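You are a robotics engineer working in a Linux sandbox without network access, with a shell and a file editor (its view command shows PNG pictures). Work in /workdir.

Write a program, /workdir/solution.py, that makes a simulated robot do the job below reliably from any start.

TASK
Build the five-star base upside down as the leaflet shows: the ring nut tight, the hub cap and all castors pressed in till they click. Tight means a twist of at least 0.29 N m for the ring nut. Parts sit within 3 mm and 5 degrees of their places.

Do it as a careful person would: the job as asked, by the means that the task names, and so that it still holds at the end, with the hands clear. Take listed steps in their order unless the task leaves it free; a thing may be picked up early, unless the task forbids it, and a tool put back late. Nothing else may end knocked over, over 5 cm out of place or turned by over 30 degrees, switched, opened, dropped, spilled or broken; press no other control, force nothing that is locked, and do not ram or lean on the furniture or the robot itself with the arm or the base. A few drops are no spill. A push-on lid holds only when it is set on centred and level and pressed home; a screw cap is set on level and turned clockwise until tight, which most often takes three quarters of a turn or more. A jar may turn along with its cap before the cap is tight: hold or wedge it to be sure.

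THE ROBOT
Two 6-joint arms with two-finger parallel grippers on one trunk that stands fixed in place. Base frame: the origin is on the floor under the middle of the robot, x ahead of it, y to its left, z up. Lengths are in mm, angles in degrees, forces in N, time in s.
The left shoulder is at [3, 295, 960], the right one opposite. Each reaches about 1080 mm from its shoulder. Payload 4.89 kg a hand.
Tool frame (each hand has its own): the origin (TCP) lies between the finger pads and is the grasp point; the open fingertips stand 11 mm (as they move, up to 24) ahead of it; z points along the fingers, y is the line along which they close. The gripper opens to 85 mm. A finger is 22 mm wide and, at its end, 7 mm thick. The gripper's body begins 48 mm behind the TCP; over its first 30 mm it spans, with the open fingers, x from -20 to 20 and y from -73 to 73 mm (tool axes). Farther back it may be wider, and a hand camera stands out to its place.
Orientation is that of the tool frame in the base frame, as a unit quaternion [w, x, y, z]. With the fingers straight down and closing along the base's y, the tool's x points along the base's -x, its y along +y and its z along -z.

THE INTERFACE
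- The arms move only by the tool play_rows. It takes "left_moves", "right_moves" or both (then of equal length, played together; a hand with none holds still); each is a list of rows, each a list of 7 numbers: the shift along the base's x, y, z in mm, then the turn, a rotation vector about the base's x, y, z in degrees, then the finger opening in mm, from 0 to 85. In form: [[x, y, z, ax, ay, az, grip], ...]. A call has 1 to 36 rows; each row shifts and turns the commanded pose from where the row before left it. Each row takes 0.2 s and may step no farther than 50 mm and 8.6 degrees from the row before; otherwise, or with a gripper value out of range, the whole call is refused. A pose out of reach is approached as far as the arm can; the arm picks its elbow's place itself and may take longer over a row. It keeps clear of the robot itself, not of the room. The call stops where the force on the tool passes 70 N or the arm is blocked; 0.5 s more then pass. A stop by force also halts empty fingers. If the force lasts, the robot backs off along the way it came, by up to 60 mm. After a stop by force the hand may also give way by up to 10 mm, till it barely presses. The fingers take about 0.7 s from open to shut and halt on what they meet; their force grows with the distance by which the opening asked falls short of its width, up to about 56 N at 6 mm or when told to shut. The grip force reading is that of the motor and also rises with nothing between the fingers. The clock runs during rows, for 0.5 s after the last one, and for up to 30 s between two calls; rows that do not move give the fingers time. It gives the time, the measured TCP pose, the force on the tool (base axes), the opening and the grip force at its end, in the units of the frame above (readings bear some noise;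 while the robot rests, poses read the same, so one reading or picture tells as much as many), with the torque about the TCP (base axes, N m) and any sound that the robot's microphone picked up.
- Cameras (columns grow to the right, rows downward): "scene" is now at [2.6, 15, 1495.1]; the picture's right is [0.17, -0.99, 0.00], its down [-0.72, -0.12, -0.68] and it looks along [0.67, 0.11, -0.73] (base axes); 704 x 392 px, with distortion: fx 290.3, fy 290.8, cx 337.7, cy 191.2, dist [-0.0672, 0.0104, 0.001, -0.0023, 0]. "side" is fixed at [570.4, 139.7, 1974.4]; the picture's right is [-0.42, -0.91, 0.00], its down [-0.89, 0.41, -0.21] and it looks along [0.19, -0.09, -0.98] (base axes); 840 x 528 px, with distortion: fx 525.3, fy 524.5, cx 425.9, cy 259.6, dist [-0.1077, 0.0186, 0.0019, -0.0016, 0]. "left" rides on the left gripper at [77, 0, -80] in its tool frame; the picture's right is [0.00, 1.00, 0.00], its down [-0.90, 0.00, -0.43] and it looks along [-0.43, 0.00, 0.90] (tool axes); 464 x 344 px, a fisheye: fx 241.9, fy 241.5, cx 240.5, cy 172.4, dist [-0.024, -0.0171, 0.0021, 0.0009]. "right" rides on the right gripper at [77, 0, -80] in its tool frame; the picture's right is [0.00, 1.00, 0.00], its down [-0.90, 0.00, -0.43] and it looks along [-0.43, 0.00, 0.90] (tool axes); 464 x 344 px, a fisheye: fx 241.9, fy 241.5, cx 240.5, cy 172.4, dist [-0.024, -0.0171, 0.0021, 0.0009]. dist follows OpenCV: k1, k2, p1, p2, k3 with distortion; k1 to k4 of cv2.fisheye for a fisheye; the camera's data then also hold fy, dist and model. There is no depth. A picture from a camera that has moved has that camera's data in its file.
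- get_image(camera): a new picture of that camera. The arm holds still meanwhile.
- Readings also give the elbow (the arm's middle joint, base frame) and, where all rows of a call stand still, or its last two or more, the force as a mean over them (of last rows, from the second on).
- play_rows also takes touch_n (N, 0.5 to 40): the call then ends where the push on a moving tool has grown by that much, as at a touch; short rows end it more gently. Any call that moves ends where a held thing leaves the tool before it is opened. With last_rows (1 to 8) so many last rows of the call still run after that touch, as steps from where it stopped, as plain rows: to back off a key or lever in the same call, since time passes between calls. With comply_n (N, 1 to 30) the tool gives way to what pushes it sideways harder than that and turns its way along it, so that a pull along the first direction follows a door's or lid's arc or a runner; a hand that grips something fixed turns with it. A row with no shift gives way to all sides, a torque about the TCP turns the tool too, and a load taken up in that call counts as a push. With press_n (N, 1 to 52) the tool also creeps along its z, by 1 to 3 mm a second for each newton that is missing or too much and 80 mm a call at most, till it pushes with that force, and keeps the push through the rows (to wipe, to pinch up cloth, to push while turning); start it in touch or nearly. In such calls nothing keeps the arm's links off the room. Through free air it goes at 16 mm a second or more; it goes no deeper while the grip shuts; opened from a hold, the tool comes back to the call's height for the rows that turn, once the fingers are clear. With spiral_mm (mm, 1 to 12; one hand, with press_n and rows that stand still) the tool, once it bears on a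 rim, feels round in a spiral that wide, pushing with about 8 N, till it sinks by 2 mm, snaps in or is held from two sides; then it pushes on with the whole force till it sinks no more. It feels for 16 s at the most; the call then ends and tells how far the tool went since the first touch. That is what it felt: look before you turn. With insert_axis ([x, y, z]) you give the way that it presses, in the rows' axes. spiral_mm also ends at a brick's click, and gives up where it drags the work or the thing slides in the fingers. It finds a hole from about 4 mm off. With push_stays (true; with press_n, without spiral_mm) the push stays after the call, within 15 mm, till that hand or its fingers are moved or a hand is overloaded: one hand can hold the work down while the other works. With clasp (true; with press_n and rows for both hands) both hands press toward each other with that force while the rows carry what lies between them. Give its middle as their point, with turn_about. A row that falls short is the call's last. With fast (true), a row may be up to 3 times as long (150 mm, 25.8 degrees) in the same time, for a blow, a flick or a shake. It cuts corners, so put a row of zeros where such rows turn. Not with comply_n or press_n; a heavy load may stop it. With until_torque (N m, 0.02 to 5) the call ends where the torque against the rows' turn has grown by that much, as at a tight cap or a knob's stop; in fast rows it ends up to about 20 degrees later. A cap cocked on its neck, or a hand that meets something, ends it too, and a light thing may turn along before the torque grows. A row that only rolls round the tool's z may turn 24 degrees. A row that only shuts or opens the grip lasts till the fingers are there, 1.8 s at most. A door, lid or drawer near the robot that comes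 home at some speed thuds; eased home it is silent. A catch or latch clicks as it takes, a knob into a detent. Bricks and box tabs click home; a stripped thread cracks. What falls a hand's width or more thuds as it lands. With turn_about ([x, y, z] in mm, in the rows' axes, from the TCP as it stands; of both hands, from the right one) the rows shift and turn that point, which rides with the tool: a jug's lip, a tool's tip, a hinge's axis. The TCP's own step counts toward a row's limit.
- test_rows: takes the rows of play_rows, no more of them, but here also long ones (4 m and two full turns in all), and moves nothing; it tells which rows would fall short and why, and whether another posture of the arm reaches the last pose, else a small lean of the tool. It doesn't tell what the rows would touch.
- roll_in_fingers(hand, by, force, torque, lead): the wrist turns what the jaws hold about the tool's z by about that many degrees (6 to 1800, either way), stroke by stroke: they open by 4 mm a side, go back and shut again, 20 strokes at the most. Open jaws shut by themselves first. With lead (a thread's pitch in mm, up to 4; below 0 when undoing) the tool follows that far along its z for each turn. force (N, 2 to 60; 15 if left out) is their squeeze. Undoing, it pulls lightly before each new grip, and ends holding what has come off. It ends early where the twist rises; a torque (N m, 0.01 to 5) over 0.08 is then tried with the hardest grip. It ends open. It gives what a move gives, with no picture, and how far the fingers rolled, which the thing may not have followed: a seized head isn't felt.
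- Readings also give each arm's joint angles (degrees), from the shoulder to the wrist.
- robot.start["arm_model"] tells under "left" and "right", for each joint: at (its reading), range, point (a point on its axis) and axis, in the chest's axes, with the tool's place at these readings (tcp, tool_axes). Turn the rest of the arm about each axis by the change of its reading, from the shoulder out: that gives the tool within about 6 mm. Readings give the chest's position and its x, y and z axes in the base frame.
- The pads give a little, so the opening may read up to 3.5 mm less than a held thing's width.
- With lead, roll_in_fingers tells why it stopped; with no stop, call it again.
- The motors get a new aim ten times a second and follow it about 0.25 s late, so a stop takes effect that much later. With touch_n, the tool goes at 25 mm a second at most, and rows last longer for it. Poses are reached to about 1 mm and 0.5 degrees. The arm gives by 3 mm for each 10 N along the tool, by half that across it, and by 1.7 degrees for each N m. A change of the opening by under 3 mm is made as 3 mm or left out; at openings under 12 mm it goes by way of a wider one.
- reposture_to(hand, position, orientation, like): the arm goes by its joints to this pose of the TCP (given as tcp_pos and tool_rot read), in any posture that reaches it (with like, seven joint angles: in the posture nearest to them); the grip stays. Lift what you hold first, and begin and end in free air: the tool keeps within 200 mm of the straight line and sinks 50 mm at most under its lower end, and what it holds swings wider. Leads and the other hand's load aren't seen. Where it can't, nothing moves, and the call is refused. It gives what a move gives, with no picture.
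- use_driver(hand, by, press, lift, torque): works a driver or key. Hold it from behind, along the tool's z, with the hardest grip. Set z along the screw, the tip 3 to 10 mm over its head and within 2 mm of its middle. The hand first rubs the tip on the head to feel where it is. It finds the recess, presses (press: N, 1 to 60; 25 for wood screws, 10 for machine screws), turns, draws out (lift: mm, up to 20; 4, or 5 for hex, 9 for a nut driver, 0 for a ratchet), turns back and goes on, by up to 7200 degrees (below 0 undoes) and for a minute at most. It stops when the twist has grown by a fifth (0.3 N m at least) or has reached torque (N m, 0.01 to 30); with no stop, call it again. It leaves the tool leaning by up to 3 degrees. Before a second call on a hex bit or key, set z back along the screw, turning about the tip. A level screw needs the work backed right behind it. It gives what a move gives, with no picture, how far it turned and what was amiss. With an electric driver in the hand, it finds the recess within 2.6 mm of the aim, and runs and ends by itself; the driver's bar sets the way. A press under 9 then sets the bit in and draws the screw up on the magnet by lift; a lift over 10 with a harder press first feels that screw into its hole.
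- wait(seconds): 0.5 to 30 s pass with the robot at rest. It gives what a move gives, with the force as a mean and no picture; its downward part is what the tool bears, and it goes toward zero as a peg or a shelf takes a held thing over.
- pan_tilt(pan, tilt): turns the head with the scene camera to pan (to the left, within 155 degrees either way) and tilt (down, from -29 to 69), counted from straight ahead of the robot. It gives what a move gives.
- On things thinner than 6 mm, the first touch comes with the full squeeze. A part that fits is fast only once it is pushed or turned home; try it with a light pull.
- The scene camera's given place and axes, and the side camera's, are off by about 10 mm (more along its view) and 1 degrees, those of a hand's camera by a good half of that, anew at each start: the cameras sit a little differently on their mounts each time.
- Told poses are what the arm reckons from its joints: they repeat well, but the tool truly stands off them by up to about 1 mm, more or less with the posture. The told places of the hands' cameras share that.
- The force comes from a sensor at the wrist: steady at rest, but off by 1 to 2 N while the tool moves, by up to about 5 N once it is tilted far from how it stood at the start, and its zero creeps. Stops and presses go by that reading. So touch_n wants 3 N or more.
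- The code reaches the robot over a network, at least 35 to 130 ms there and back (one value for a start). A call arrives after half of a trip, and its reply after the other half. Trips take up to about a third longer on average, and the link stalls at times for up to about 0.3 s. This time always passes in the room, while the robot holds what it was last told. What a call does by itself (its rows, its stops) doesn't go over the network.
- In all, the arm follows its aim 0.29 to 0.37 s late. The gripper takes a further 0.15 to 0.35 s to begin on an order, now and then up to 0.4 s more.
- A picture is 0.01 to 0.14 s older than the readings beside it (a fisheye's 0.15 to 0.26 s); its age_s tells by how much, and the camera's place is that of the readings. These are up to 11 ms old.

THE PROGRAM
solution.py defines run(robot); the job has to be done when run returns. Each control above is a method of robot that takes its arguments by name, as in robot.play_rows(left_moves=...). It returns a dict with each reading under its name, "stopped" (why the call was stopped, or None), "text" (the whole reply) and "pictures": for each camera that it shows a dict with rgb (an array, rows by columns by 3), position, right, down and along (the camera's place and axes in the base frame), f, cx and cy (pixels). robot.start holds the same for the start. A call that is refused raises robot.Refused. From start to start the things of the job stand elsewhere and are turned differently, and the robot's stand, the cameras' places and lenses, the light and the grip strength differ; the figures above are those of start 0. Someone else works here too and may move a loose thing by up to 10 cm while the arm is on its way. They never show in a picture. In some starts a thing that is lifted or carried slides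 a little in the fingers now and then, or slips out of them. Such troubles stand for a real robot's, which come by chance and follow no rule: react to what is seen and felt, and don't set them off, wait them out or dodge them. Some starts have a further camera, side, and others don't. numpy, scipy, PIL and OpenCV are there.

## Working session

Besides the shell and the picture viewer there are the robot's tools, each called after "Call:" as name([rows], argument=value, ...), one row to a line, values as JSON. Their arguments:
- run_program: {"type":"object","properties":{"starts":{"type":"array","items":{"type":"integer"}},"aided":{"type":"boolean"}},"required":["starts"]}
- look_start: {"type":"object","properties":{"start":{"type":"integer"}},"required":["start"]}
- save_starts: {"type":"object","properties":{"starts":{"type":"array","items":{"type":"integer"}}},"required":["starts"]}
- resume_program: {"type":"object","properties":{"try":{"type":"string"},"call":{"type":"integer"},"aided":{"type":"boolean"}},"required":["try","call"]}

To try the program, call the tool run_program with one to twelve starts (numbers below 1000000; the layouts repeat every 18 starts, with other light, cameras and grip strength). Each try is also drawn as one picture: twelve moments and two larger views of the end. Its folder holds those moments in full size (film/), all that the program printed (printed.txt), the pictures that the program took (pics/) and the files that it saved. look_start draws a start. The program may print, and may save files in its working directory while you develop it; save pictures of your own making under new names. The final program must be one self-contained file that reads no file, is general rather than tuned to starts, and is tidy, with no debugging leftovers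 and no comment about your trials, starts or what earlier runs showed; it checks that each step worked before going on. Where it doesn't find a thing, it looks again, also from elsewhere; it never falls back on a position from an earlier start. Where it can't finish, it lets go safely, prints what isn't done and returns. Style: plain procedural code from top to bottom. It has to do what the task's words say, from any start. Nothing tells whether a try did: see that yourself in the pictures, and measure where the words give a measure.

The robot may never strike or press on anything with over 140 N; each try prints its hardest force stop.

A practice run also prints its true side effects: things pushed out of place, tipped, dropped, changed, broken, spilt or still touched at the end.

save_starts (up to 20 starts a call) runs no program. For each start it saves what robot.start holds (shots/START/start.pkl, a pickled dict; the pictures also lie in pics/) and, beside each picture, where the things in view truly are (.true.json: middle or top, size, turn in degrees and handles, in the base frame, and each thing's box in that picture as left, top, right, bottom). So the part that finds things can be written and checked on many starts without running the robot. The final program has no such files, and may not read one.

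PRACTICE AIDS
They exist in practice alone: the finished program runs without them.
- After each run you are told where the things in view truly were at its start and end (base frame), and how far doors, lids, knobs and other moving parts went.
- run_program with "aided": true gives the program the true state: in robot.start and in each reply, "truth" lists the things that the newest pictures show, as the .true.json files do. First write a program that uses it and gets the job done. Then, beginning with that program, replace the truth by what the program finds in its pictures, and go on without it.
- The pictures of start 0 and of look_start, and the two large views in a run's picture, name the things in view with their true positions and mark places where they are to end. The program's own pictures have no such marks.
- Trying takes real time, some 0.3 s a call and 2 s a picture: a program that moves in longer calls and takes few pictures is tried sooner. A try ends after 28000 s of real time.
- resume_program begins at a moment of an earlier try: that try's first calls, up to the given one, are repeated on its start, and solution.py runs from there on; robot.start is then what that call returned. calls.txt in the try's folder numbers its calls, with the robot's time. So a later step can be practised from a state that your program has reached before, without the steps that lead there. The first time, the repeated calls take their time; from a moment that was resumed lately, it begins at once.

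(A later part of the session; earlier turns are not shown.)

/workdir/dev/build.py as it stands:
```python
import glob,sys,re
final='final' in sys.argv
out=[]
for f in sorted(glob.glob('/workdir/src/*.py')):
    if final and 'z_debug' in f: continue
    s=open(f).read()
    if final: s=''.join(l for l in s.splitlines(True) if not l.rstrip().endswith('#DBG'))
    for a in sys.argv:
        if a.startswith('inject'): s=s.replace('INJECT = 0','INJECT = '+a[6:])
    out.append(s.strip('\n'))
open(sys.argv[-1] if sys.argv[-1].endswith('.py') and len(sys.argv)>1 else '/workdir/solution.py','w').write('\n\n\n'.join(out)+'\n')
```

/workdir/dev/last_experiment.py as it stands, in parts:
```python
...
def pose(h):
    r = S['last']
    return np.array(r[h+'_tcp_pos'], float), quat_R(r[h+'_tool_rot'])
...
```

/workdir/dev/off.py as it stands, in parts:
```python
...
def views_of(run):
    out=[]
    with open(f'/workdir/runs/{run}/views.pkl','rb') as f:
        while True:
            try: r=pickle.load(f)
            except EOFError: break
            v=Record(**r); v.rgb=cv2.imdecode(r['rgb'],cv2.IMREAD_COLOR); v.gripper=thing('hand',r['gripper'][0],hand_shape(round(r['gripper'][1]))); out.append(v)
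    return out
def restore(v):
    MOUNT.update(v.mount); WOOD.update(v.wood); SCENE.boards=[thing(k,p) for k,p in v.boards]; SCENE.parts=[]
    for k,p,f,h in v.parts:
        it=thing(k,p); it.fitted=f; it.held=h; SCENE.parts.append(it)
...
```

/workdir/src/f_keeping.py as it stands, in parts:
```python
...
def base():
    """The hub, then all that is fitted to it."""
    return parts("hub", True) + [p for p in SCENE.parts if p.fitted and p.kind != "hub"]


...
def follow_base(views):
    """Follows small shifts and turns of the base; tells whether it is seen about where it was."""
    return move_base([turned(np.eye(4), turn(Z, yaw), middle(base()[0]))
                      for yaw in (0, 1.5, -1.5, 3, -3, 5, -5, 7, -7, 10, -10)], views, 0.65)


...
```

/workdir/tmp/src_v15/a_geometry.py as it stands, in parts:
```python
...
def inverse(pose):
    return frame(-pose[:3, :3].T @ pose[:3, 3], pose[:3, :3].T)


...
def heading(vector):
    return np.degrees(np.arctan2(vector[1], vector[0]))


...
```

```bash
cd /workdir; cat src/d_planning.py
```

```text
# ---------------------------------------------------------------------------------- planning

DOWN = np.diag([-1.0, 1, -1])
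SPINS = np.array([frame(rotation=turn(Z, yaw)) for yaw in range(0, 360, 15)])
CORNER = np.array([350, -850])                  # where the height maps begin
SHOULDERS = {"left": np.array([60, 420, 960]), "right": np.array([60, -420, 960])}
MISSES = []                                     # tool poses in which a grasp has failed
LENS, SIGHT = np.array([77, 0, -80]), np.array([-0.43, 0, 0.903])   # the camera on the tool


def wrist(hand, place, pointing):
    """The joints of the wrist, from the tool inwards, its middle link and the arm's stretch."""
    shoulder = SHOULDERS[hand]
    side = np.sign(shoulder[1])
    outer = place - 242 * pointing
    away = outer - shoulder
    azimuth = (np.arctan2(away[..., 1], away[..., 0])
               + side * np.arcsin(np.minimum(134 / length(away[..., :2]), 1)))
    across = np.stack([-np.sin(azimuth), np.cos(azimuth), 0 * azimuth], -1)
    link = unit(np.cross(pointing, across))
    inner = outer - 100 * link
    forearm = inner + 134 * side * across
    joints = [outer, inner, (inner + forearm) / 2, forearm, 0.85 * forearm + 0.15 * shoulder]
    return Record(joints=np.stack(joints, -2), link=link, stretch=length(forearm - shoulder))


def roll_of(hand, tools):
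    """The angle of the arm's last joint, anticlockwise as seen from behind the tool."""
    link = wrist(hand, tools[..., :3, 3], tools[..., :3, 2]).link
    return np.degrees(np.arctan2(-np.sum(link * tools[..., :3, 1], -1),
                                 -np.sum(link * tools[..., :3, 0], -1)))


def nearest_hand(point):
    return min(HANDS, key=lambda hand: wrist(hand, point, -Z).stretch)


def tool_at(hand, place, pointing, roll):
    x = turn(pointing, -roll) @ -wrist(hand, place, pointing).link
    return frame(place, np.array([x, np.cross(pointing, x), pointing]).T)


def in_reach(hand, tools, rise=0):
    stretch = wrist(hand, tools[..., :3, 3] + rise * Z, tools[..., :3, 2]).stretch
    return (stretch < 808) & (abs(roll_of(hand, tools)) < 168) & (tools[..., 2, 2] < -0.48)


@lru_cache
def hand_points(opening, width):
    """Points on the fingers, open and on a thing of that width, on the gripper and the camera."""
    points = [(x, y, -50) for x in (-20, 0, 20) for y in (-14, 0, 14)]
    points += [(x, y, z) for x in (62, 77, 92) for y in (-14, 14) for z in (-72, -108)]
    points += [(x, y, -72) for x, y in circle(38)[::3]]
    points += [(x, y, z) for x, y in circle(50)[::3] for z in (-100, -120, -145, -180)]
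    for side, half in product((1, -1), (opening / 2, width / 2)):
        tip = fingertip(2 * half)
        points += [(x, side * (half + y), tip) for x in (-11, -4, 4, 11) for y in (0, 7.5)]
        points += [(x, side * (half + y), tip - z) for x in (-11, 11)
                   for y, z in ((0, 13), (10, 13), (0, 26), (13, 26))]
        points += [(x, side * (half + y), tip - z) for x in (-18, 0, 18)
                   for y, z in ((0, 42), (16, 42), (32, 46), (32, 80))]
    return np.array(points)


def height_maps(things, margins=(1, 2, 5, 9, 45)):
    """How high the things stand over each mm of the table, widened by each of the margins."""
    heights = {margin: np.full((1000, 1900), TOP, np.uint16) for margin in margins}
    for block in sorted(blocks(things), key=lambda points: points[:, 2].max()):
        hull = cv2.convexHull(np.round(block[:, 1::-1] - CORNER[::-1]).astype(np.int32))
        for margin, image in heights.items():
            cv2.fillConvexPoly(image, hull, round(block[:, 2].max()))
            cv2.polylines(image, [hull], True, round(block[:, 2].max()), 2 * margin)
    return heights


def sunk(heights, points):
    """How far the lowest of each set of points lies under a height map; below 0 if clear."""
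    cells = np.clip(points[..., :2] + 0.5 - CORNER, 0, np.array(heights.shape) - 1).astype(np.int32)
    return np.max(heights[cells[..., 0], cells[..., 1]] - points[..., 2], axis=-1)


def carried(poses, points):
    return points @ np.swapaxes(poses[..., :3, :3], -1, -2) + poses[..., None, :3, 3]


def surroundings(*without):
    return [item for item in SCENE.boards + SCENE.backdrop + SCENE.parts
            if not any(item is other for other in without)]


def hand_costs(hand, tools, points, heights, rise=70):
    """How awkward each tool pose is; endless where the arm can't take it or rise from it."""
    costs = np.full(tools.shape[:-2], np.inf)
    able = in_reach(hand, tools) & in_reach(hand, tools, rise)
    tools = tools[able]
    arm, points = wrist(hand, tools[:, :3, 3], tools[:, :3, 2]), carried(tools, points)
    cost = (4 * (1 + tools[:, 2, 2]) + (roll_of(hand, tools) / 170) ** 2
            + ramp(arm.stretch, 770, 808) + 2 * ramp(-tools[:, 2, 0], 0.2, 0.8))
    for margin, price in ((1, np.inf), (2, 8), (5, 2), (9, 0.7)):
        cost[sunk(heights[margin], points) > -1] += price
    cost[sunk(heights[45], arm.joints - 60 * Z) > 0] = np.inf
    for miss in MISSES:
        seen = inverse(miss) @ tools
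        cost += 10 * ((length(seen[:, :3, 3]) < 25) & (seen[:, 2, 2] > 0.85)
                      & (abs(seen[:, 1, 1]) > 0.95))
    costs[able] = cost
    return costs


def viewpoint(hand, point, like, distance):
    """A pose, turned much like the one given, from which the hand's camera looks at a point."""
    outward = turn(Z, heading(point - SHOULDERS[hand]))
    tools = []
    for lean, yaw in product(range(0, 61, 6), range(0, 360, 15)):
        rotation = outward @ turn(Y, -lean) @ outward.T @ turn(Z, yaw) @ DOWN
        tools.append(frame(point - rotation @ (LENS + distance * SIGHT), rotation))
    tools = np.array(tools)
    unlike = np.arccos(np.clip((np.sum(tools[:, :3, :3] * like, (1, 2)) - 1) / 2, -1, 1))
    slant = ramp(tools[:, 2, :3] @ SIGHT, -0.85, -0.4)
    heights, points = height_maps(surroundings()), hand_points(85, 85) + 10 * Z
    for rise in (0, 30, 60, 100):
        costs = hand_costs(hand, frame(rise * Z) @ tools, points, heights, 0) + 3 * (unlike + slant)
        if np.isfinite(costs.min()):
            return shifted(tools[np.argmin(costs)], rise * Z)
    return None


def grips_round(point, floor, width, leans, yaws=(0,), price=0, pose=np.eye(4), room=11):
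    """Grips on a point from above, leaning about the line of closing, the pads above the floor."""
    grips, height = [], point[2] - floor
    for yaw, lean in product(yaws, leans):
        rotation, slant = turn(Z, yaw) @ turn(Y, -lean) @ DOWN, np.radians(abs(lean))
        inset = min(height / (2 * np.sin(slant) + 1e-9), 11)
        depth = min((height - inset * np.sin(slant)) / np.cos(slant), 15.5)
        place = point - rotation @ (np.sign(lean) * (11 - inset), 0, fingertip(width) - depth)
        grips.append(Record(pose=pose @ frame(place, rotation), width=width, opening=width + room,
                            price=price))
    return grips


def leg_grips():
    """Across the beam from above, best near its middle, and from each other face."""
    grips = [grip for x, price in ((88, 0), (62, 1), (120, 3), (165, 6), (15, 6))
             for yaw, extra in ((0, 0), (180, 3))
             for grip in grips_round((x, 0, 22), 9, round(2 * rail(x)) - 4 * (x < 30), LEANS,
                                     (yaw,), price + extra)]
    for roll, x in product((90, -90, 180), (100, 60, 140)):
        face = frame((0, 0, 14.9), turn(X, roll))
        grips += grips_round((x, 0, 9), 2.5, 29, (0, 25, -25), (0, 180), abs(x - 100) / 20, face)
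    return grips


def castor_grips():
    """Across the wheels' faces or their treads, from the side of the treads or of a face."""
    grips = (grips_round((0, 0, 0), -20, 44, (0, 15, 30, 45), (180,))
             + grips_round((0, 0, 0), -20, 44, (-15, -30, -45), (180,), 2)   # the stem is hidden
             + grips_round((0, 0, 0), -20, 44, LEANS, (0,), 4))
    # Square to the stem, one pad bears on the stem's boss, which holds less surely than a tread.
    for spin, x, width, price in ((-23, 0, 50, 0), (0, 1.7, 54, 6)):
        across = partial(grips_round, width=width, yaws=(90, -90), room=65 - width)
        pose = frame(rotation=turn(Y, spin))
        for lean, extra in ((45, 0), (-45, 2)):
            grips += across((x, 0, 0), -17, leans=(lean,), price=price + extra, pose=pose)
        for face, (height, floor, extra) in product(FACES, ((4, -11, 0), (16, 4, 1))):
            grips += across((x, 0, height), floor, leans=LEANS[:5], price=price + extra,
                            pose=pose @ face)
    for spin in range(60, 301, 15):
        grips += grips_round((0, 0, 0), -8, 44, (0,), (0, 180), 3, frame(rotation=turn(Y, spin)))
    for face in FACES:      # at other yaws the boss stands out, so these take the upper wheel
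        grips += grips_round((0, 0, 18), 9, 52, (0,), range(0, 360, 30), 3, face)
        grips += grips_round((0, 0, 19), 10, 52, (20, -20, 35, -35), (0, 45, 135, 180, 225, 315),
                             5, face)
    return grips


LEANS = (0, 15, -15, 30, -30, 45, -45)
FACES = (AXLE, FLIP @ AXLE)                     # have z up where a castor lies on a wheel
LYING = frame(rotation=turn(Y, 78.6))           # has z up where a bush lies on its side
GRIPS = {
    "hub": grips_round((0, 0, 58), 42, 34, LEANS[:5], range(0, 360, 15)),
    "leg": leg_grips(),
    "plate": grips_round((0, 0, 15.5), 5.5, 50, LEANS),
    "nut": grips_round((0, 0, 14.5), 3, 55, LEANS),
    "cap": (grips_round((0, 0, 19.5), 11.5, 37, LEANS)
            + grips_round((0, 0, -1.5), -9.5, 20, (45, -45, 58, -58), pose=FLIP)
            + grips_round((0, 0, -11.5), -19, 37, (45, -45, 58, -58), price=1, pose=FLIP)),
    "bush": (grips_round((0, 0, 24.5), 15, 24, (0, 15, 30, 45))
             + grips_round((0, 0, 24.5), 15, 24, (-15, -30, -45), price=2)  # the shank is hidden
             + grips_round((0, 0, -8), -18, 16, LEANS, pose=FLIP)
             + grips_round((-22, 0, 4.6), -5, 24, (0, 20, -20, 40, -40), (0, 180), 1, LYING)
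             + grips_round((-2, 0, 0.6), -5, 16, (-50,), (0,), 1, LYING)
             + grips_round((-2, 0, 0.6), -5, 16, (50,), (180,), 1, LYING)
             + grips_round((-13.5, 0, 3), -4, 27, (0,), (90, -90), 3, frame(rotation=turn(Y, 90)))),
    "castor": castor_grips(),
}
# How far from lying flat a part may be let go; it then tips over the rest of the way.
TIPS = {"leg": 35, "bush": 35, "cap": 24}


def pinches(item):
    """Grips on a part however it lies, along level lines on which it is wider than round about."""
    grips, grid = [], lattice(0 * X, item.shape.radius, 4)[..., [0, 2, 1]]
    for yaw in range(0, 180, 10):
        pose = frame(middle(item), turn(Z, yaw))
        points, sides = apply(pose, grid).reshape(-1, 3), []
        for eye in apply(pose, np.array([9000 * Y, -9000 * Y])):
            side = length(points - eye) - cast([item], eye, unit(points - eye))[0]
            sides.append(np.float32(side).reshape(grid.shape[:2]))
        widest = [side > cv2.dilate(side, np.ones((5, 5)), anchor=(1, 2)) - 1.5 for side in sides]
        usable = widest[0] & widest[1] & (sides[0] + sides[1] < 72)
        for point, near, far in zip(grid[usable], sides[0][usable], sides[1][usable]):
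            grips += grips_round(point + (near - far) / 2 * Y, point[2] - 6, round(near + far),
                                 (0, 25, -25), (0, 180), length(point) / 6, pose)
    return grips


def cheapest_grip(grips, heights):
    """Of grips that are given in the base frame, the cheapest with its cost and its hand."""
    def cost(hand, grip):
        points = hand_points(grip.opening, grip.opening)
        return grip.price + hand_costs(hand, grip.pose[None], points, heights)[0]
    return min(((cost(hand, grip), hand, grip) for hand, grip in product(HANDS, grips)),
               key=first, default=(np.inf, None, None))


def same_poses(kind, pose):
    """The poses in which a part looks as it does in this one."""
    if kind not in ROUND:
        return pose[None]
    y = unit(np.cross(Z + 0.01 * X, pose[:3, 2]))
    return frame(pose[:3, 3], np.array([np.cross(y, pose[:3, 2]), y, pose[:3, 2]]).T) @ SPINS


def grip_costs(kind, poses, heights):
    """The cost of each hand (first axis) on a part in each of the poses with each grip (last)."""
    def cost(hand, grip):
        points = hand_points(grip.opening, grip.width)
        return grip.price + hand_costs(hand, poses @ grip.pose, points, heights)
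    return np.array([np.stack([cost(hand, grip) for grip in GRIPS[kind]], -1) for hand in HANDS])


def free_spots(heights):
    """The spots of the bare table between the boards that have most room round them."""
    free = np.uint8(heights[1] == TOP)
    free[:int(SCENE.area[0, 0] - CORNER[0])] = 0
    left, right = (int(board.pose[1, 3] - CORNER[1]) for board in SCENE.boards)
    free[:, left:] = free[:, :right] = 0
    room, spots = cv2.distanceTransform(free, cv2.DIST_L2, 5), []
    for _ in range(7):
        row, column = np.unravel_index(np.argmax(room), room.shape)
        spots.append(np.array([*(CORNER + (row, column)), TOP], float))
        cv2.circle(room, (int(column), int(row)), 80, 0, -1)
    return spots


def has_room(item, heights):
    return sunk(heights[9], apply(item.pose, skin(item))) < 1


def stopovers(kind, heights):
    """Ways to lay a part down on free spots: for each, its poses at rest, then tipped both ways."""
    poses = []
    for spot, (lean, _) in product(free_spots(heights), RESTS[kind][:2 if kind in ROUND else 4]):
        tip = TIPS.get(kind, 0) * (kind == "leg" or lean.any())
        for yaw in range(0, 360, 30) if kind not in ROUND or lean.any() else [0]:
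            flat, *tipped = (resting(kind, turn(Z, yaw) @ turn(lean + roll * X, 1), spot)
                             for roll in (0, tip, -tip))
            if has_room(flat, heights):
                ways = [flat.pose] + [shifted(t.pose, 4 * Z) for t in tipped if kind in TIPS]
                poses.append([same_poses(kind, pose) for pose in ways])
    return np.array(poses)


def plan(item, goals, stops):
    """For each hand and grip, the cost of getting a part into one of the goal poses, and where
    to take it first if it may be laid down and taken anew so many times on the way."""
    kind, heights = item.kind, height_maps(surroundings(item))
    # A bush is let go above its seat, where the fingertips meet the leg, and slides home.
    costs = grip_costs(kind, frame(8 * Z * (kind == "bush")) @ goals, heights)
    costs[:, (goals[:, None] @ [grip.pose for grip in GRIPS[kind]])[..., 2, 2] > -0.63] = np.inf
    loose = height_maps([p for p in SCENE.parts if not p.fitted and p is not item], (2,))[2]
    costs[:, sunk(loose, carried(goals, skin(item))) > 2] = np.inf
    if kind == "castor":        # once fitted, it stands in the way of taking others close by
        for other in parts(kind, False):
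            near = length((goals[:, :3, 3] - middle(other))[:, :2]) < 125
            costs[:, near] += 12 * (other is not item)
    ahead, targets, direct = costs.min(1), goals[costs.argmin(1)], np.ones(costs[:, 0].shape, bool)
    rests = stopovers(kind, heights) if stops else []
    if len(rests):
        costs = grip_costs(kind, rests, heights)        # by hand, rest, tip, spin and grip
        costs[:, :, 1:] += 3
        for _ in range(stops):
            onward = (costs[:, :, 0] + ahead[:, None, None]).min((0, 2, 3))
            through = (costs + onward[:, None, None, None] + 6).reshape(2, -1, costs.shape[-1])
            better = through.min(1) < ahead
            targets[better] = rests.reshape(-1, 4, 4)[through.argmin(1)][better]
            ahead, direct = np.minimum(ahead, through.min(1)), direct & ~better
    return Record(ahead=ahead, targets=targets, direct=direct)


def choose(item, way):
    """The cheapest hand and grip to take a part with, given the way on from there."""
    poses = same_poses(item.kind, item.pose)
    costs = grip_costs(item.kind, poses, height_maps(surroundings(item))) + way.ahead[:, None]
    hand, pose, grip = np.unravel_index(np.argmin(costs), costs.shape)
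    return Record(cost=costs.min(), item=item, hand=HANDS[hand], pose=poses[pose],
                  grip=GRIPS[item.kind][grip], target=way.targets[hand, grip],
                  direct=way.direct[hand, grip])


def handiest(items, goals):
    """The cheapest choice for any of the parts; stopovers count only where none is easy."""
    for stops in (0, 2):
        choice = min((choose(item, plan(item, goals, stops)) for item in items),
                     key=attrgetter("cost"))
        if choice.cost < 8:
            break
    trace("choice", choice.hand, round(choice.cost, 1), choice.direct, [g is choice.grip for g in GRIPS[choice.item.kind]].index(True), say(choice.item))  #DBG
    return choice


def parts(kind, fitted=None):
    return [p for p in SCENE.parts if p.kind == kind and fitted in (None, p.fitted)]


def forget(item):
    SCENE.parts = [p for p in SCENE.parts if p is not item]


def seats(kind):
    """The places for a kind of part: what carries each, and where on that it lies."""
    if kind == "bush":
        return [(leg, frame((SOCKET, 0, 9.8))) for leg in parts("leg", True)]
    if kind == "castor":
        return [(bush, frame(4.9 * Z)) for bush in parts("bush", True)]
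    if kind == "leg":
        return [(hub, frame(spoke @ X * PIN, spoke)) for hub in parts("hub") for spoke in STAR]
    return [(hub, frame({"plate": 29.8, "nut": 54, "cap": 62.8}[kind] * Z)) for hub in parts("hub")]


def nearest_seat(kind, pose):
    return min(seats(kind), key=lambda pair: length((pair[0].pose @ pair[1] - pose)[:3, 3]))


def vacancies(kind):
    """For each place that is still empty, all poses in which a part would fill it."""
    spins = np.eye(4)[None] if kind == "leg" else SPINS @ frame(-STEM * (kind == "castor"))
    return [carrier.pose @ seat @ spins for carrier, seat in seats(kind)
            if all(length(middle(thing(kind, carrier.pose @ seat)) - middle(p)) > 90
                   for p in parts(kind, True))]


def building_site(hub):
    """The pose of the hub that leaves most room for the star and is within easiest reach; once
    it is set down, it stays unless it gains much by a move."""
    heights = height_maps(surroundings(hub, *parts("leg")), (3, 6, 14, 25, 40))
    front, between = SCENE.area[0, 0], np.mean([board.pose[1, 3] for board in SCENE.boards])
    sites = np.array([hub.pose] + [
        frame((front + x, between + y, TOP), turn(Z, heading(hub.pose[:3, 0]) + yaw))
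        for x, y, yaw in product(range(130, 320, 10), range(-80, 90, 10), range(-36, 36, 4))])
    beam = np.array([(x, y, 0) for x in (60, 90, 120, 150, 180, 205, 229, 243) for y in (-14, 14)])
    star = carried(sites[:, None], np.array([beam @ spoke.T for spoke in STAR]))
    sockets = carried(sites, np.array([spoke @ X * (PIN + SOCKET) for spoke in STAR]))
    costs = sum(price * (sunk(heights[margin], star) > 5).sum(1)
                for margin, price in zip(heights, (30, 8, 3, 1.5, 0.5)))
    overhang = front - sockets[..., 0]
    costs += np.sum(ramp(overhang, -15, 15) + 10 * ramp(overhang, 15, 70), 1)
    costs += np.sum(ramp(length((sockets - SHOULDERS["right"])[..., :2]), 880, 1040), 1)
    costs += 8 * ramp(length((sites[:, :3, 3] - SHOULDERS["left"])[:, :2]), 780, 900)
    taken = height_maps(surroundings(*base(), hub), (6,))[6]
    costs[1:] += 100 * (sunk(taken, carried(sites[1:], skin(hub))) > 5)
    if hub.fitted:
        costs[1:] += 20 + length(sockets[1:] - sockets[0]).max(1) / 15
    return sites[np.argmin(costs)]
```

```bash
cd /workdir; cat > tmp/x7.py <<'EOF'
exec(open('dev/off.py').read())
change=lambda a,b:''
V=views_of('017_start38'); v=V[39]; restore(v)
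p0=base()[0].pose.copy()
print(follow_base([v]), heading((base()[0].pose@inverse(p0))[:3,0]))
EOF
python3 tmp/x7.py; python3 dev/build.py; (time python3 dev/mock.py 3) 2>&1 | tail -8
```

```text
True 0.2753030297097025
717 released left castor gap 0.0 err 0.15 tilt 0.1
The base is built.
t 725.6000000000249
real 153.08320116996765

real	2m34.900s
user	2m23.421s
sys	0m11.279s
```

Call:
run_program(starts=[42,43,44,45])

```text
start 42: the program ran to its end; ended at 902 s after 420 calls; force stops 0; side effects: none; picture: runs/018_start42/film.png
truly, at the start (base frame, mm): star base hub middle [877.0, 134.0, 777.0], turned -75.0 degrees; star base leg middle [739.0, 730.0, 764.0], turned 0.0 degrees; castor bush middle [769.0, -59.0, 753.0], turned 72.0 degrees; star base leg middle [739.0, 668.0, 764.0], turned 0.0 degrees; castor bush middle [695.0, -42.0, 753.0], turned -56.0 degrees; star base leg middle [739.0, 606.0, 764.0], turned 0.0 degrees; castor bush middle [640.0, -52.0, 753.0], turned -1.0 degrees; star base leg middle [739.0, 544.0, 764.0], turned 0.0 degrees; castor bush middle [718.0, -405.0, 762.0], turned -12.0 degrees; star base leg middle [739.0, 482.0, 764.0], turned 0.0 degrees; castor bush middle [648.0, -328.0, 762.0], turned -168.0 degrees; clamp plate middle [950.0, 688.0, 758.0], turned -90.0 degrees; soft tread castor middle [637.0, -211.0, 769.0], turned -21.0 degrees; soft tread castor middle [702.0, -96.0, 770.0], turned -133.0 degrees; soft tread castor middle [837.0, -365.0, 771.0], turned 136.0 degrees; soft tread castor middle [881.0, -66.0, 762.0], turned 60.0 degrees
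truly, at the end (base frame, mm): star base hub middle [758.0, 197.0, 777.0], turned -77.0 degrees; star base leg middle [633.0, 248.0, 755.0], turned 158.0 degrees; castor bush middle [610.0, 23.0, 763.0], turned 87.0 degrees; star base leg middle [671.0, 95.0, 755.0], turned -130.0 degrees; castor bush middle [979.0, 250.0, 763.0], turned 50.0 degrees; star base leg middle [767.0, 331.0, 755.0], turned 86.0 degrees; castor bush middle [774.0, 425.0, 763.0], turned 35.0 degrees; star base leg middle [828.0, 83.0, 755.0], turned -58.0 degrees; castor bush middle [876.0, 3.0, 763.0], turned 25.0 degrees; star base leg middle [888.0, 228.0, 755.0], turned 14.0 degrees; castor bush middle [546.0, 283.0, 763.0], turned -109.0 degrees; clamp plate middle [758.0, 197.0, 779.0], turned -121.0 degrees; soft tread castor middle [984.0, 267.0, 797.0], turned 74.0 degrees; soft tread castor middle [604.0, 39.0, 797.0], turned 110.0 degrees; soft tread castor middle [548.0, 301.0, 797.0], turned 84.0 degrees; soft tread castor middle [885.0, 18.0, 797.0], turned 62.0 degrees
The base is built.
t 901.8

start 43: the program ran to its end; ended at 865 s after 404 calls; force stops 0; side effects: none; picture: runs/018_start43/film.png
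truly, at the start (base frame, mm): star base hub middle [855.0, 230.0, 777.0], turned -72.0 degrees; star base leg middle [739.0, 801.0, 764.0], turned 0.0 degrees; castor bush middle [663.0, -52.0, 762.0], turned -91.0 degrees; star base leg middle [739.0, 739.0, 764.0], turned 0.0 degrees; castor bush middle [771.0, -45.0, 762.0], turned -66.0 degrees; star base leg middle [739.0, 677.0, 764.0], turned 0.0 degrees; castor bush middle [622.0, 10.0, 753.0], turned 8.0 degrees; star base leg middle [949.0, 462.0, 759.0], turned 139.0 degrees; castor bush middle [858.0, -326.0, 762.0], turned 43.0 degrees; star base leg middle [739.0, 553.0, 764.0], turned 0.0 degrees; castor bush middle [870.0, -266.0, 762.0], turned 88.0 degrees; clamp plate middle [950.0, 759.0, 758.0], turned -90.0 degrees; soft tread castor middle [736.0, 20.0, 762.0], turned -179.0 degrees; soft tread castor middle [743.0, -158.0, 771.0], turned 168.0 degrees; soft tread castor middle [737.0, -249.0, 771.0], turned 124.0 degrees; soft tread castor middle [942.0, -39.0, 762.0], turned -29.0 degrees
truly, at the end (base frame, mm): star base hub middle [757.0, 245.0, 777.0], turned -87.0 degrees; star base leg middle [654.0, 159.0, 755.0], turned -140.0 degrees; castor bush middle [582.0, 99.0, 763.0], turned -88.0 degrees; star base leg middle [789.0, 376.0, 755.0], turned 76.0 degrees; castor bush middle [984.0, 262.0, 763.0], turned -4.0 degrees; star base leg middle [806.0, 121.0, 755.0], turned -68.0 degrees; castor bush middle [810.0, 467.0, 763.0], turned 52.0 degrees; star base leg middle [642.0, 316.0, 755.0], turned 149.0 degrees; castor bush middle [562.0, 364.0, 763.0], turned 86.0 degrees; star base leg middle [890.0, 255.0, 755.0], turned 4.0 degrees; castor bush middle [842.0, 34.0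, 763.0], turned 110.0 degrees; clamp plate middle [756.0, 245.0, 779.0], turned -102.0 degrees; soft tread castor middle [574.0, 114.0, 797.0], turned 116.0 degrees; soft tread castor middle [549.0, 377.0, 797.0], turned 134.0 degrees; soft tread castor middle [987.0, 280.0, 797.0], turned 80.0 degrees; soft tread castor middle [828.0, 472.0, 797.0], turned 16.0 degrees
The base is built.
t 864.6

start 44: the program ran to its end; ended at 976 s after 465 calls; force stops 0; side effects: none; picture: runs/018_start44/film.png
truly, at the start (base frame, mm): star base hub middle [779.0, 215.0, 777.0], turned -70.0 degrees; star base leg middle [668.0, 801.0, 764.0], turned 0.0 degrees; castor bush middle [594.0, -150.0, 762.0], turned 90.0 degrees; star base leg middle [668.0, 739.0, 764.0], turned 0.0 degrees; castor bush middle [550.0, -178.0, 753.0], turned 88.0 degrees; star base leg middle [668.0, 677.0, 764.0], turned 0.0 degrees; castor bush middle [559.0, 2.0, 753.0], turned -47.0 degrees; star base leg middle [668.0, 615.0, 764.0], turned 0.0 degrees; castor bush middle [739.0, -252.0, 762.0], turned 100.0 degrees; star base leg middle [668.0, 553.0, 764.0], turned 0.0 degrees; castor bush middle [858.0, -312.0, 750.0], turned -107.0 degrees; clamp plate middle [879.0, 759.0, 758.0], turned -90.0 degrees; soft tread castor middle [637.0, 7.0, 762.0], turned -180.0 degrees; soft tread castor middle [576.0, -92.0, 771.0], turned 40.0 degrees; soft tread castor middle [588.0, -317.0, 771.0], turned -88.0 degrees; soft tread castor middle [788.0, -16.0, 768.0], turned 91.0 degrees
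truly, at the end (base frame, mm): star base hub middle [699.0, 267.0, 777.0], turned -84.0 degrees; star base leg middle [582.0, 332.0, 755.0], turned 151.0 degrees; castor bush middle [532.0, 112.0, 763.0], turned 163.0 degrees; star base leg middle [600.0, 176.0, 755.0], turned -137.0 degrees; castor bush middle [795.0, 60.0, 763.0], turned 111.0 degrees; star base leg middle [724.0, 398.0, 755.0], turned 80.0 degrees; castor bush middle [741.0, 491.0, 763.0], turned 0.0 degrees; star base leg middle [755.0, 145.0, 755.0], turned -65.0 degrees; castor bush middle [499.0, 377.0, 763.0], turned 128.0 degrees; star base leg middle [832.0, 283.0, 755.0], turned 7.0 degrees; castor bush middle [925.0, 295.0, 763.0], turned 74.0 degrees; clamp plate middle [699.0, 267.0, 779.0], turned -128.0 degrees; soft tread castor middle [523.0, 127.0, 797.0], turned 118.0 degrees; soft tread castor middle [486.0, 389.0, 797.0], turned 137.0 degrees; soft tread castor middle [927.0, 312.0, 797.0], turned 82.0 degrees; soft tread castor middle [804.0, 74.0, 797.0], turned 55.0 degrees
The base is built.
t 976.3

start 45: the program ran to its end; ended at 1067 s after 484 calls; force stops 0; side effects: none; picture: runs/018_start45/film.png
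truly, at the start (base frame, mm): star base hub middle [918.0, 172.0, 777.0], turned -68.0 degrees; star base leg middle [774.0, 765.0, 764.0], turned 0.0 degrees; castor bush middle [777.0, -202.0, 762.0], turned -133.0 degrees; star base leg middle [774.0, 703.0, 764.0], turned 0.0 degrees; castor bush middle [659.0, -42.0, 753.0], turned 142.0 degrees; star base leg middle [774.0, 641.0, 764.0], turned 0.0 degrees; castor bush middle [652.0, -148.0, 753.0], turned -125.0 degrees; star base leg middle [774.0, 579.0, 764.0], turned 0.0 degrees; castor bush middle [671.0, -324.0, 753.0], turned -28.0 degrees; star base leg middle [774.0, 517.0, 764.0], turned 0.0 degrees; castor bush middle [705.0, -394.0, 750.0], turned -177.0 degrees; clamp plate middle [985.0, 723.0, 758.0], turned -90.0 degrees; soft tread castor middle [781.0, -50.0, 762.0], turned -149.0 degrees; soft tread castor middle [835.0, -154.0, 771.0], turned 109.0 degrees; soft tread castor middle [862.0, -338.0, 771.0], turned -80.0 degrees; soft tread castor middle [966.0, -49.0, 762.0], turned -120.0 degrees
truly, at the end (base frame, mm): star base hub middle [799.0, 207.0, 777.0], turned -81.0 degrees; star base leg middle [678.0, 265.0, 755.0], turned 155.0 degrees; castor bush middle [906.0, 6.0, 763.0], turned -145.0 degrees; star base leg middle [705.0, 111.0, 755.0], turned -134.0 degrees; castor bush middle [831.0, 433.0, 763.0], turned 176.0 degrees; star base leg middle [818.0, 340.0, 755.0], turned 82.0 degrees; castor bush middle [640.0, 43.0, 763.0], turned -109.0 degrees; star base leg middle [861.0, 88.0, 755.0], turned -62.0 degrees; castor bush middle [593.0, 305.0, 763.0], turned 25.0 degrees; star base leg middle [931.0, 229.0, 755.0], turned 10.0 degrees; castor bush middle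 [1023.0, 245.0, 763.0], turned -28.0 degrees; clamp plate middle [799.0, 207.0, 779.0], turned -110.0 degrees; soft tread castor middle [635.0, 60.0, 797.0], turned 106.0 degrees; soft tread castor middle [1029.0, 262.0, 797.0], turned 70.0 degrees; soft tread castor middle [829.0, 451.0, 797.0], turned 98.0 degrees; soft tread castor middle [906.0, 23.0, 797.0], turned 89.0 degrees
Mishap: the hub isn't seen clearly.
The base is built.
t 1067.2
```

```bash
cd /workdir; for s in 42 43 44 45; do echo == $s; grep -E "calibrated|stroke|MISHAP|ishap|stock" runs/018_start$s/log.txt | head -30; done; grep -h confirm runs/018_*/log.txt | sort -k3 -n | head -8; grep -h " hold " runs/018_*/log.txt | sort -k3 -n | head -8
```

```text
== 42
  33.9 calibrated right 4 0.83 hub [877.9 134.2 776.7] z[-0. -0.  1.] yaw 14.4 [ 0.9 -2.1  2. ] [-0.6 -0.3 -0.2]
  50.2 calibrated left 4 0.86 hub [876.7 133.7 776.7] z[-0. -0.  1.] yaw 14.7 [-1.3  1.5 16. ] [ 0.6  0.5 -0. ]
  50.2 stock {'hub': 1, 'plate': 1, 'leg': 5, 'castor': 5, 'nut': 1, 'bush': 5, 'cap': 1}
 328.7 stroke None 0
 349.3 stroke None 0
 369.8 stroke None 0
 394.7 stroke stopped in row 21 (left hand): the torque grew by the amount asked; the commanded pose is now the measured one 0.54
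== 43
  36.2 calibrated right 4 0.83 hub [855.4 231.2 776.7] z[-0. -0.  1.] yaw 17.5 [-1.  -2.1 -7.1] [ 0.2 -0.1 -0. ]
  52.6 calibrated left 4 0.86 hub [855.8 229.9 776.7] z[-0. -0.  1.] yaw 17.8 [-2.3  3.1 -6.4] [ 0.3 -0.  -0.3]
  52.6 stock {'hub': 1, 'plate': 1, 'leg': 5, 'castor': 5, 'nut': 1, 'bush': 5, 'cap': 1}
 339.0 stroke None 0
 360.0 stroke None 0
 380.8 stroke None 0
 406.7 stroke stopped in row 21 (left hand): the torque grew by the amount asked; the commanded pose is now the measured one 0.68
== 44
  35.9 calibrated right 4 0.83 hub [779.  216.1 776.7] z[-0.  0.  1.] yaw 20.3 [-2.  -1.7  3.8] [-0.7  0.1 -0.2]
  51.9 calibrated left 4 0.87 hub [780.1 214.4 776.7] z[-0.  0.  1.] yaw 20.5 [-4.1  1.9 -0.9] [-0.3 -0.1 -0. ]
  51.9 stock {'hub': 1, 'plate': 1, 'leg': 5, 'castor': 5, 'nut': 1, 'bush': 5, 'cap': 1}
 331.9 stroke None 0
 352.7 stroke None 0
 373.1 stroke None 0
 407.4 stroke stopped in row 20 (left hand): the torque grew by the amount asked; the commanded pose is now the measured one 0.27
 431.8 stroke stopped in row 2 (left hand): the torque grew by the amount asked; the commanded pose is now the measured one 0.73
== 45
  35.2 calibrated right 4 0.11 hub [913.7 145.9 776.7] z[ 0. -0.  1.] yaw 14.6 [ -1.8   3.  -15.1] [ 1.3 -0.8 -3.3]
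  35.2 MISHAP the hub isn't seen clearly | finding the parts
  75.6 calibrated right 4 0.83 hub [902.  110.7 776.7] z[-0. -0.  1.] yaw 22.3 [ 1.8 -4.5  3.1] [-0.   0.1 -0.2]
  91.8 calibrated left 4 0.88 hub [900.8 110.7 776.7] z[-0. -0.  1.] yaw 22.4 [4.2 2.1 2.4] [0.1 0.4 0.6]
  91.8 stock {'hub': 1, 'plate': 1, 'leg': 5, 'castor': 5, 'nut': 1, 'bush': 5, 'cap': 1}
 382.3 stroke None 0
 403.5 stroke None 0
 424.5 stroke None 0
 453.0 stroke stopped in row 21 (left hand): the torque grew by the amount asked; the commanded pose is now the measured one 0.74
 796.8 confirm 0.57 moved [ 0.3 -0.   0.5] [ 0.1  0.1 -0.3]
 738.6 confirm 0.73 moved [ 0.  -0.   0.2] [ 0.1  0.  -0.2]
 305.7 confirm 0.75 moved [-0.4  0.2  0. ] [-0.1 -0.  -0. ]
 627.5 confirm 0.75 moved [-0.1  0.   0.4] [-0.2 -0.1  0.3]
 761.5 confirm 0.75 moved [-0.4 -0.1  0.7] [-0.2  0.2  1. ]
 308.6 confirm 0.76 moved [-0.9 -0.4  0. ] [-0.  -0.1  0. ]
 821.6 confirm 0.78 moved [0.2 0.5 0.3] [-0.2  0.2  0.3]
 918.7 confirm 0.79 moved [ 0.2 -0.4  0.2] [-0.1  0.1  0.6]
 746.6 hold 0.55 moved [-0.2 -0.4  0.8] [-0.3  1.4  0.8]
 808.0 hold 0.56 moved [ 0.1  0.9 -0.4] [ 0.3 -0.3  0.3]
 973.6 hold 0.56 moved [-0.  -0.1  0.1] [ 0.1 -0.4  0.3]
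 723.3 hold 0.58 moved [ 1.5 -0.3 -0.2] [ 0.6 -0.   0.1]
 957.3 hold 0.61 moved [0.7 0.6 0.1] [ 0.2 -0.3  0.4]
 881.5 hold 0.62 moved [ 0.9  0.6 -0.4] [ 0.2 -0.2  0.3]
 299.2 hold 0.63 moved [-0.4 -0.2 -0. ] [-0.  0. -0.]
 305.2 hold 0.64 moved [ 0.1 -0.3  0.2] [0.  0.2 0. ]
```

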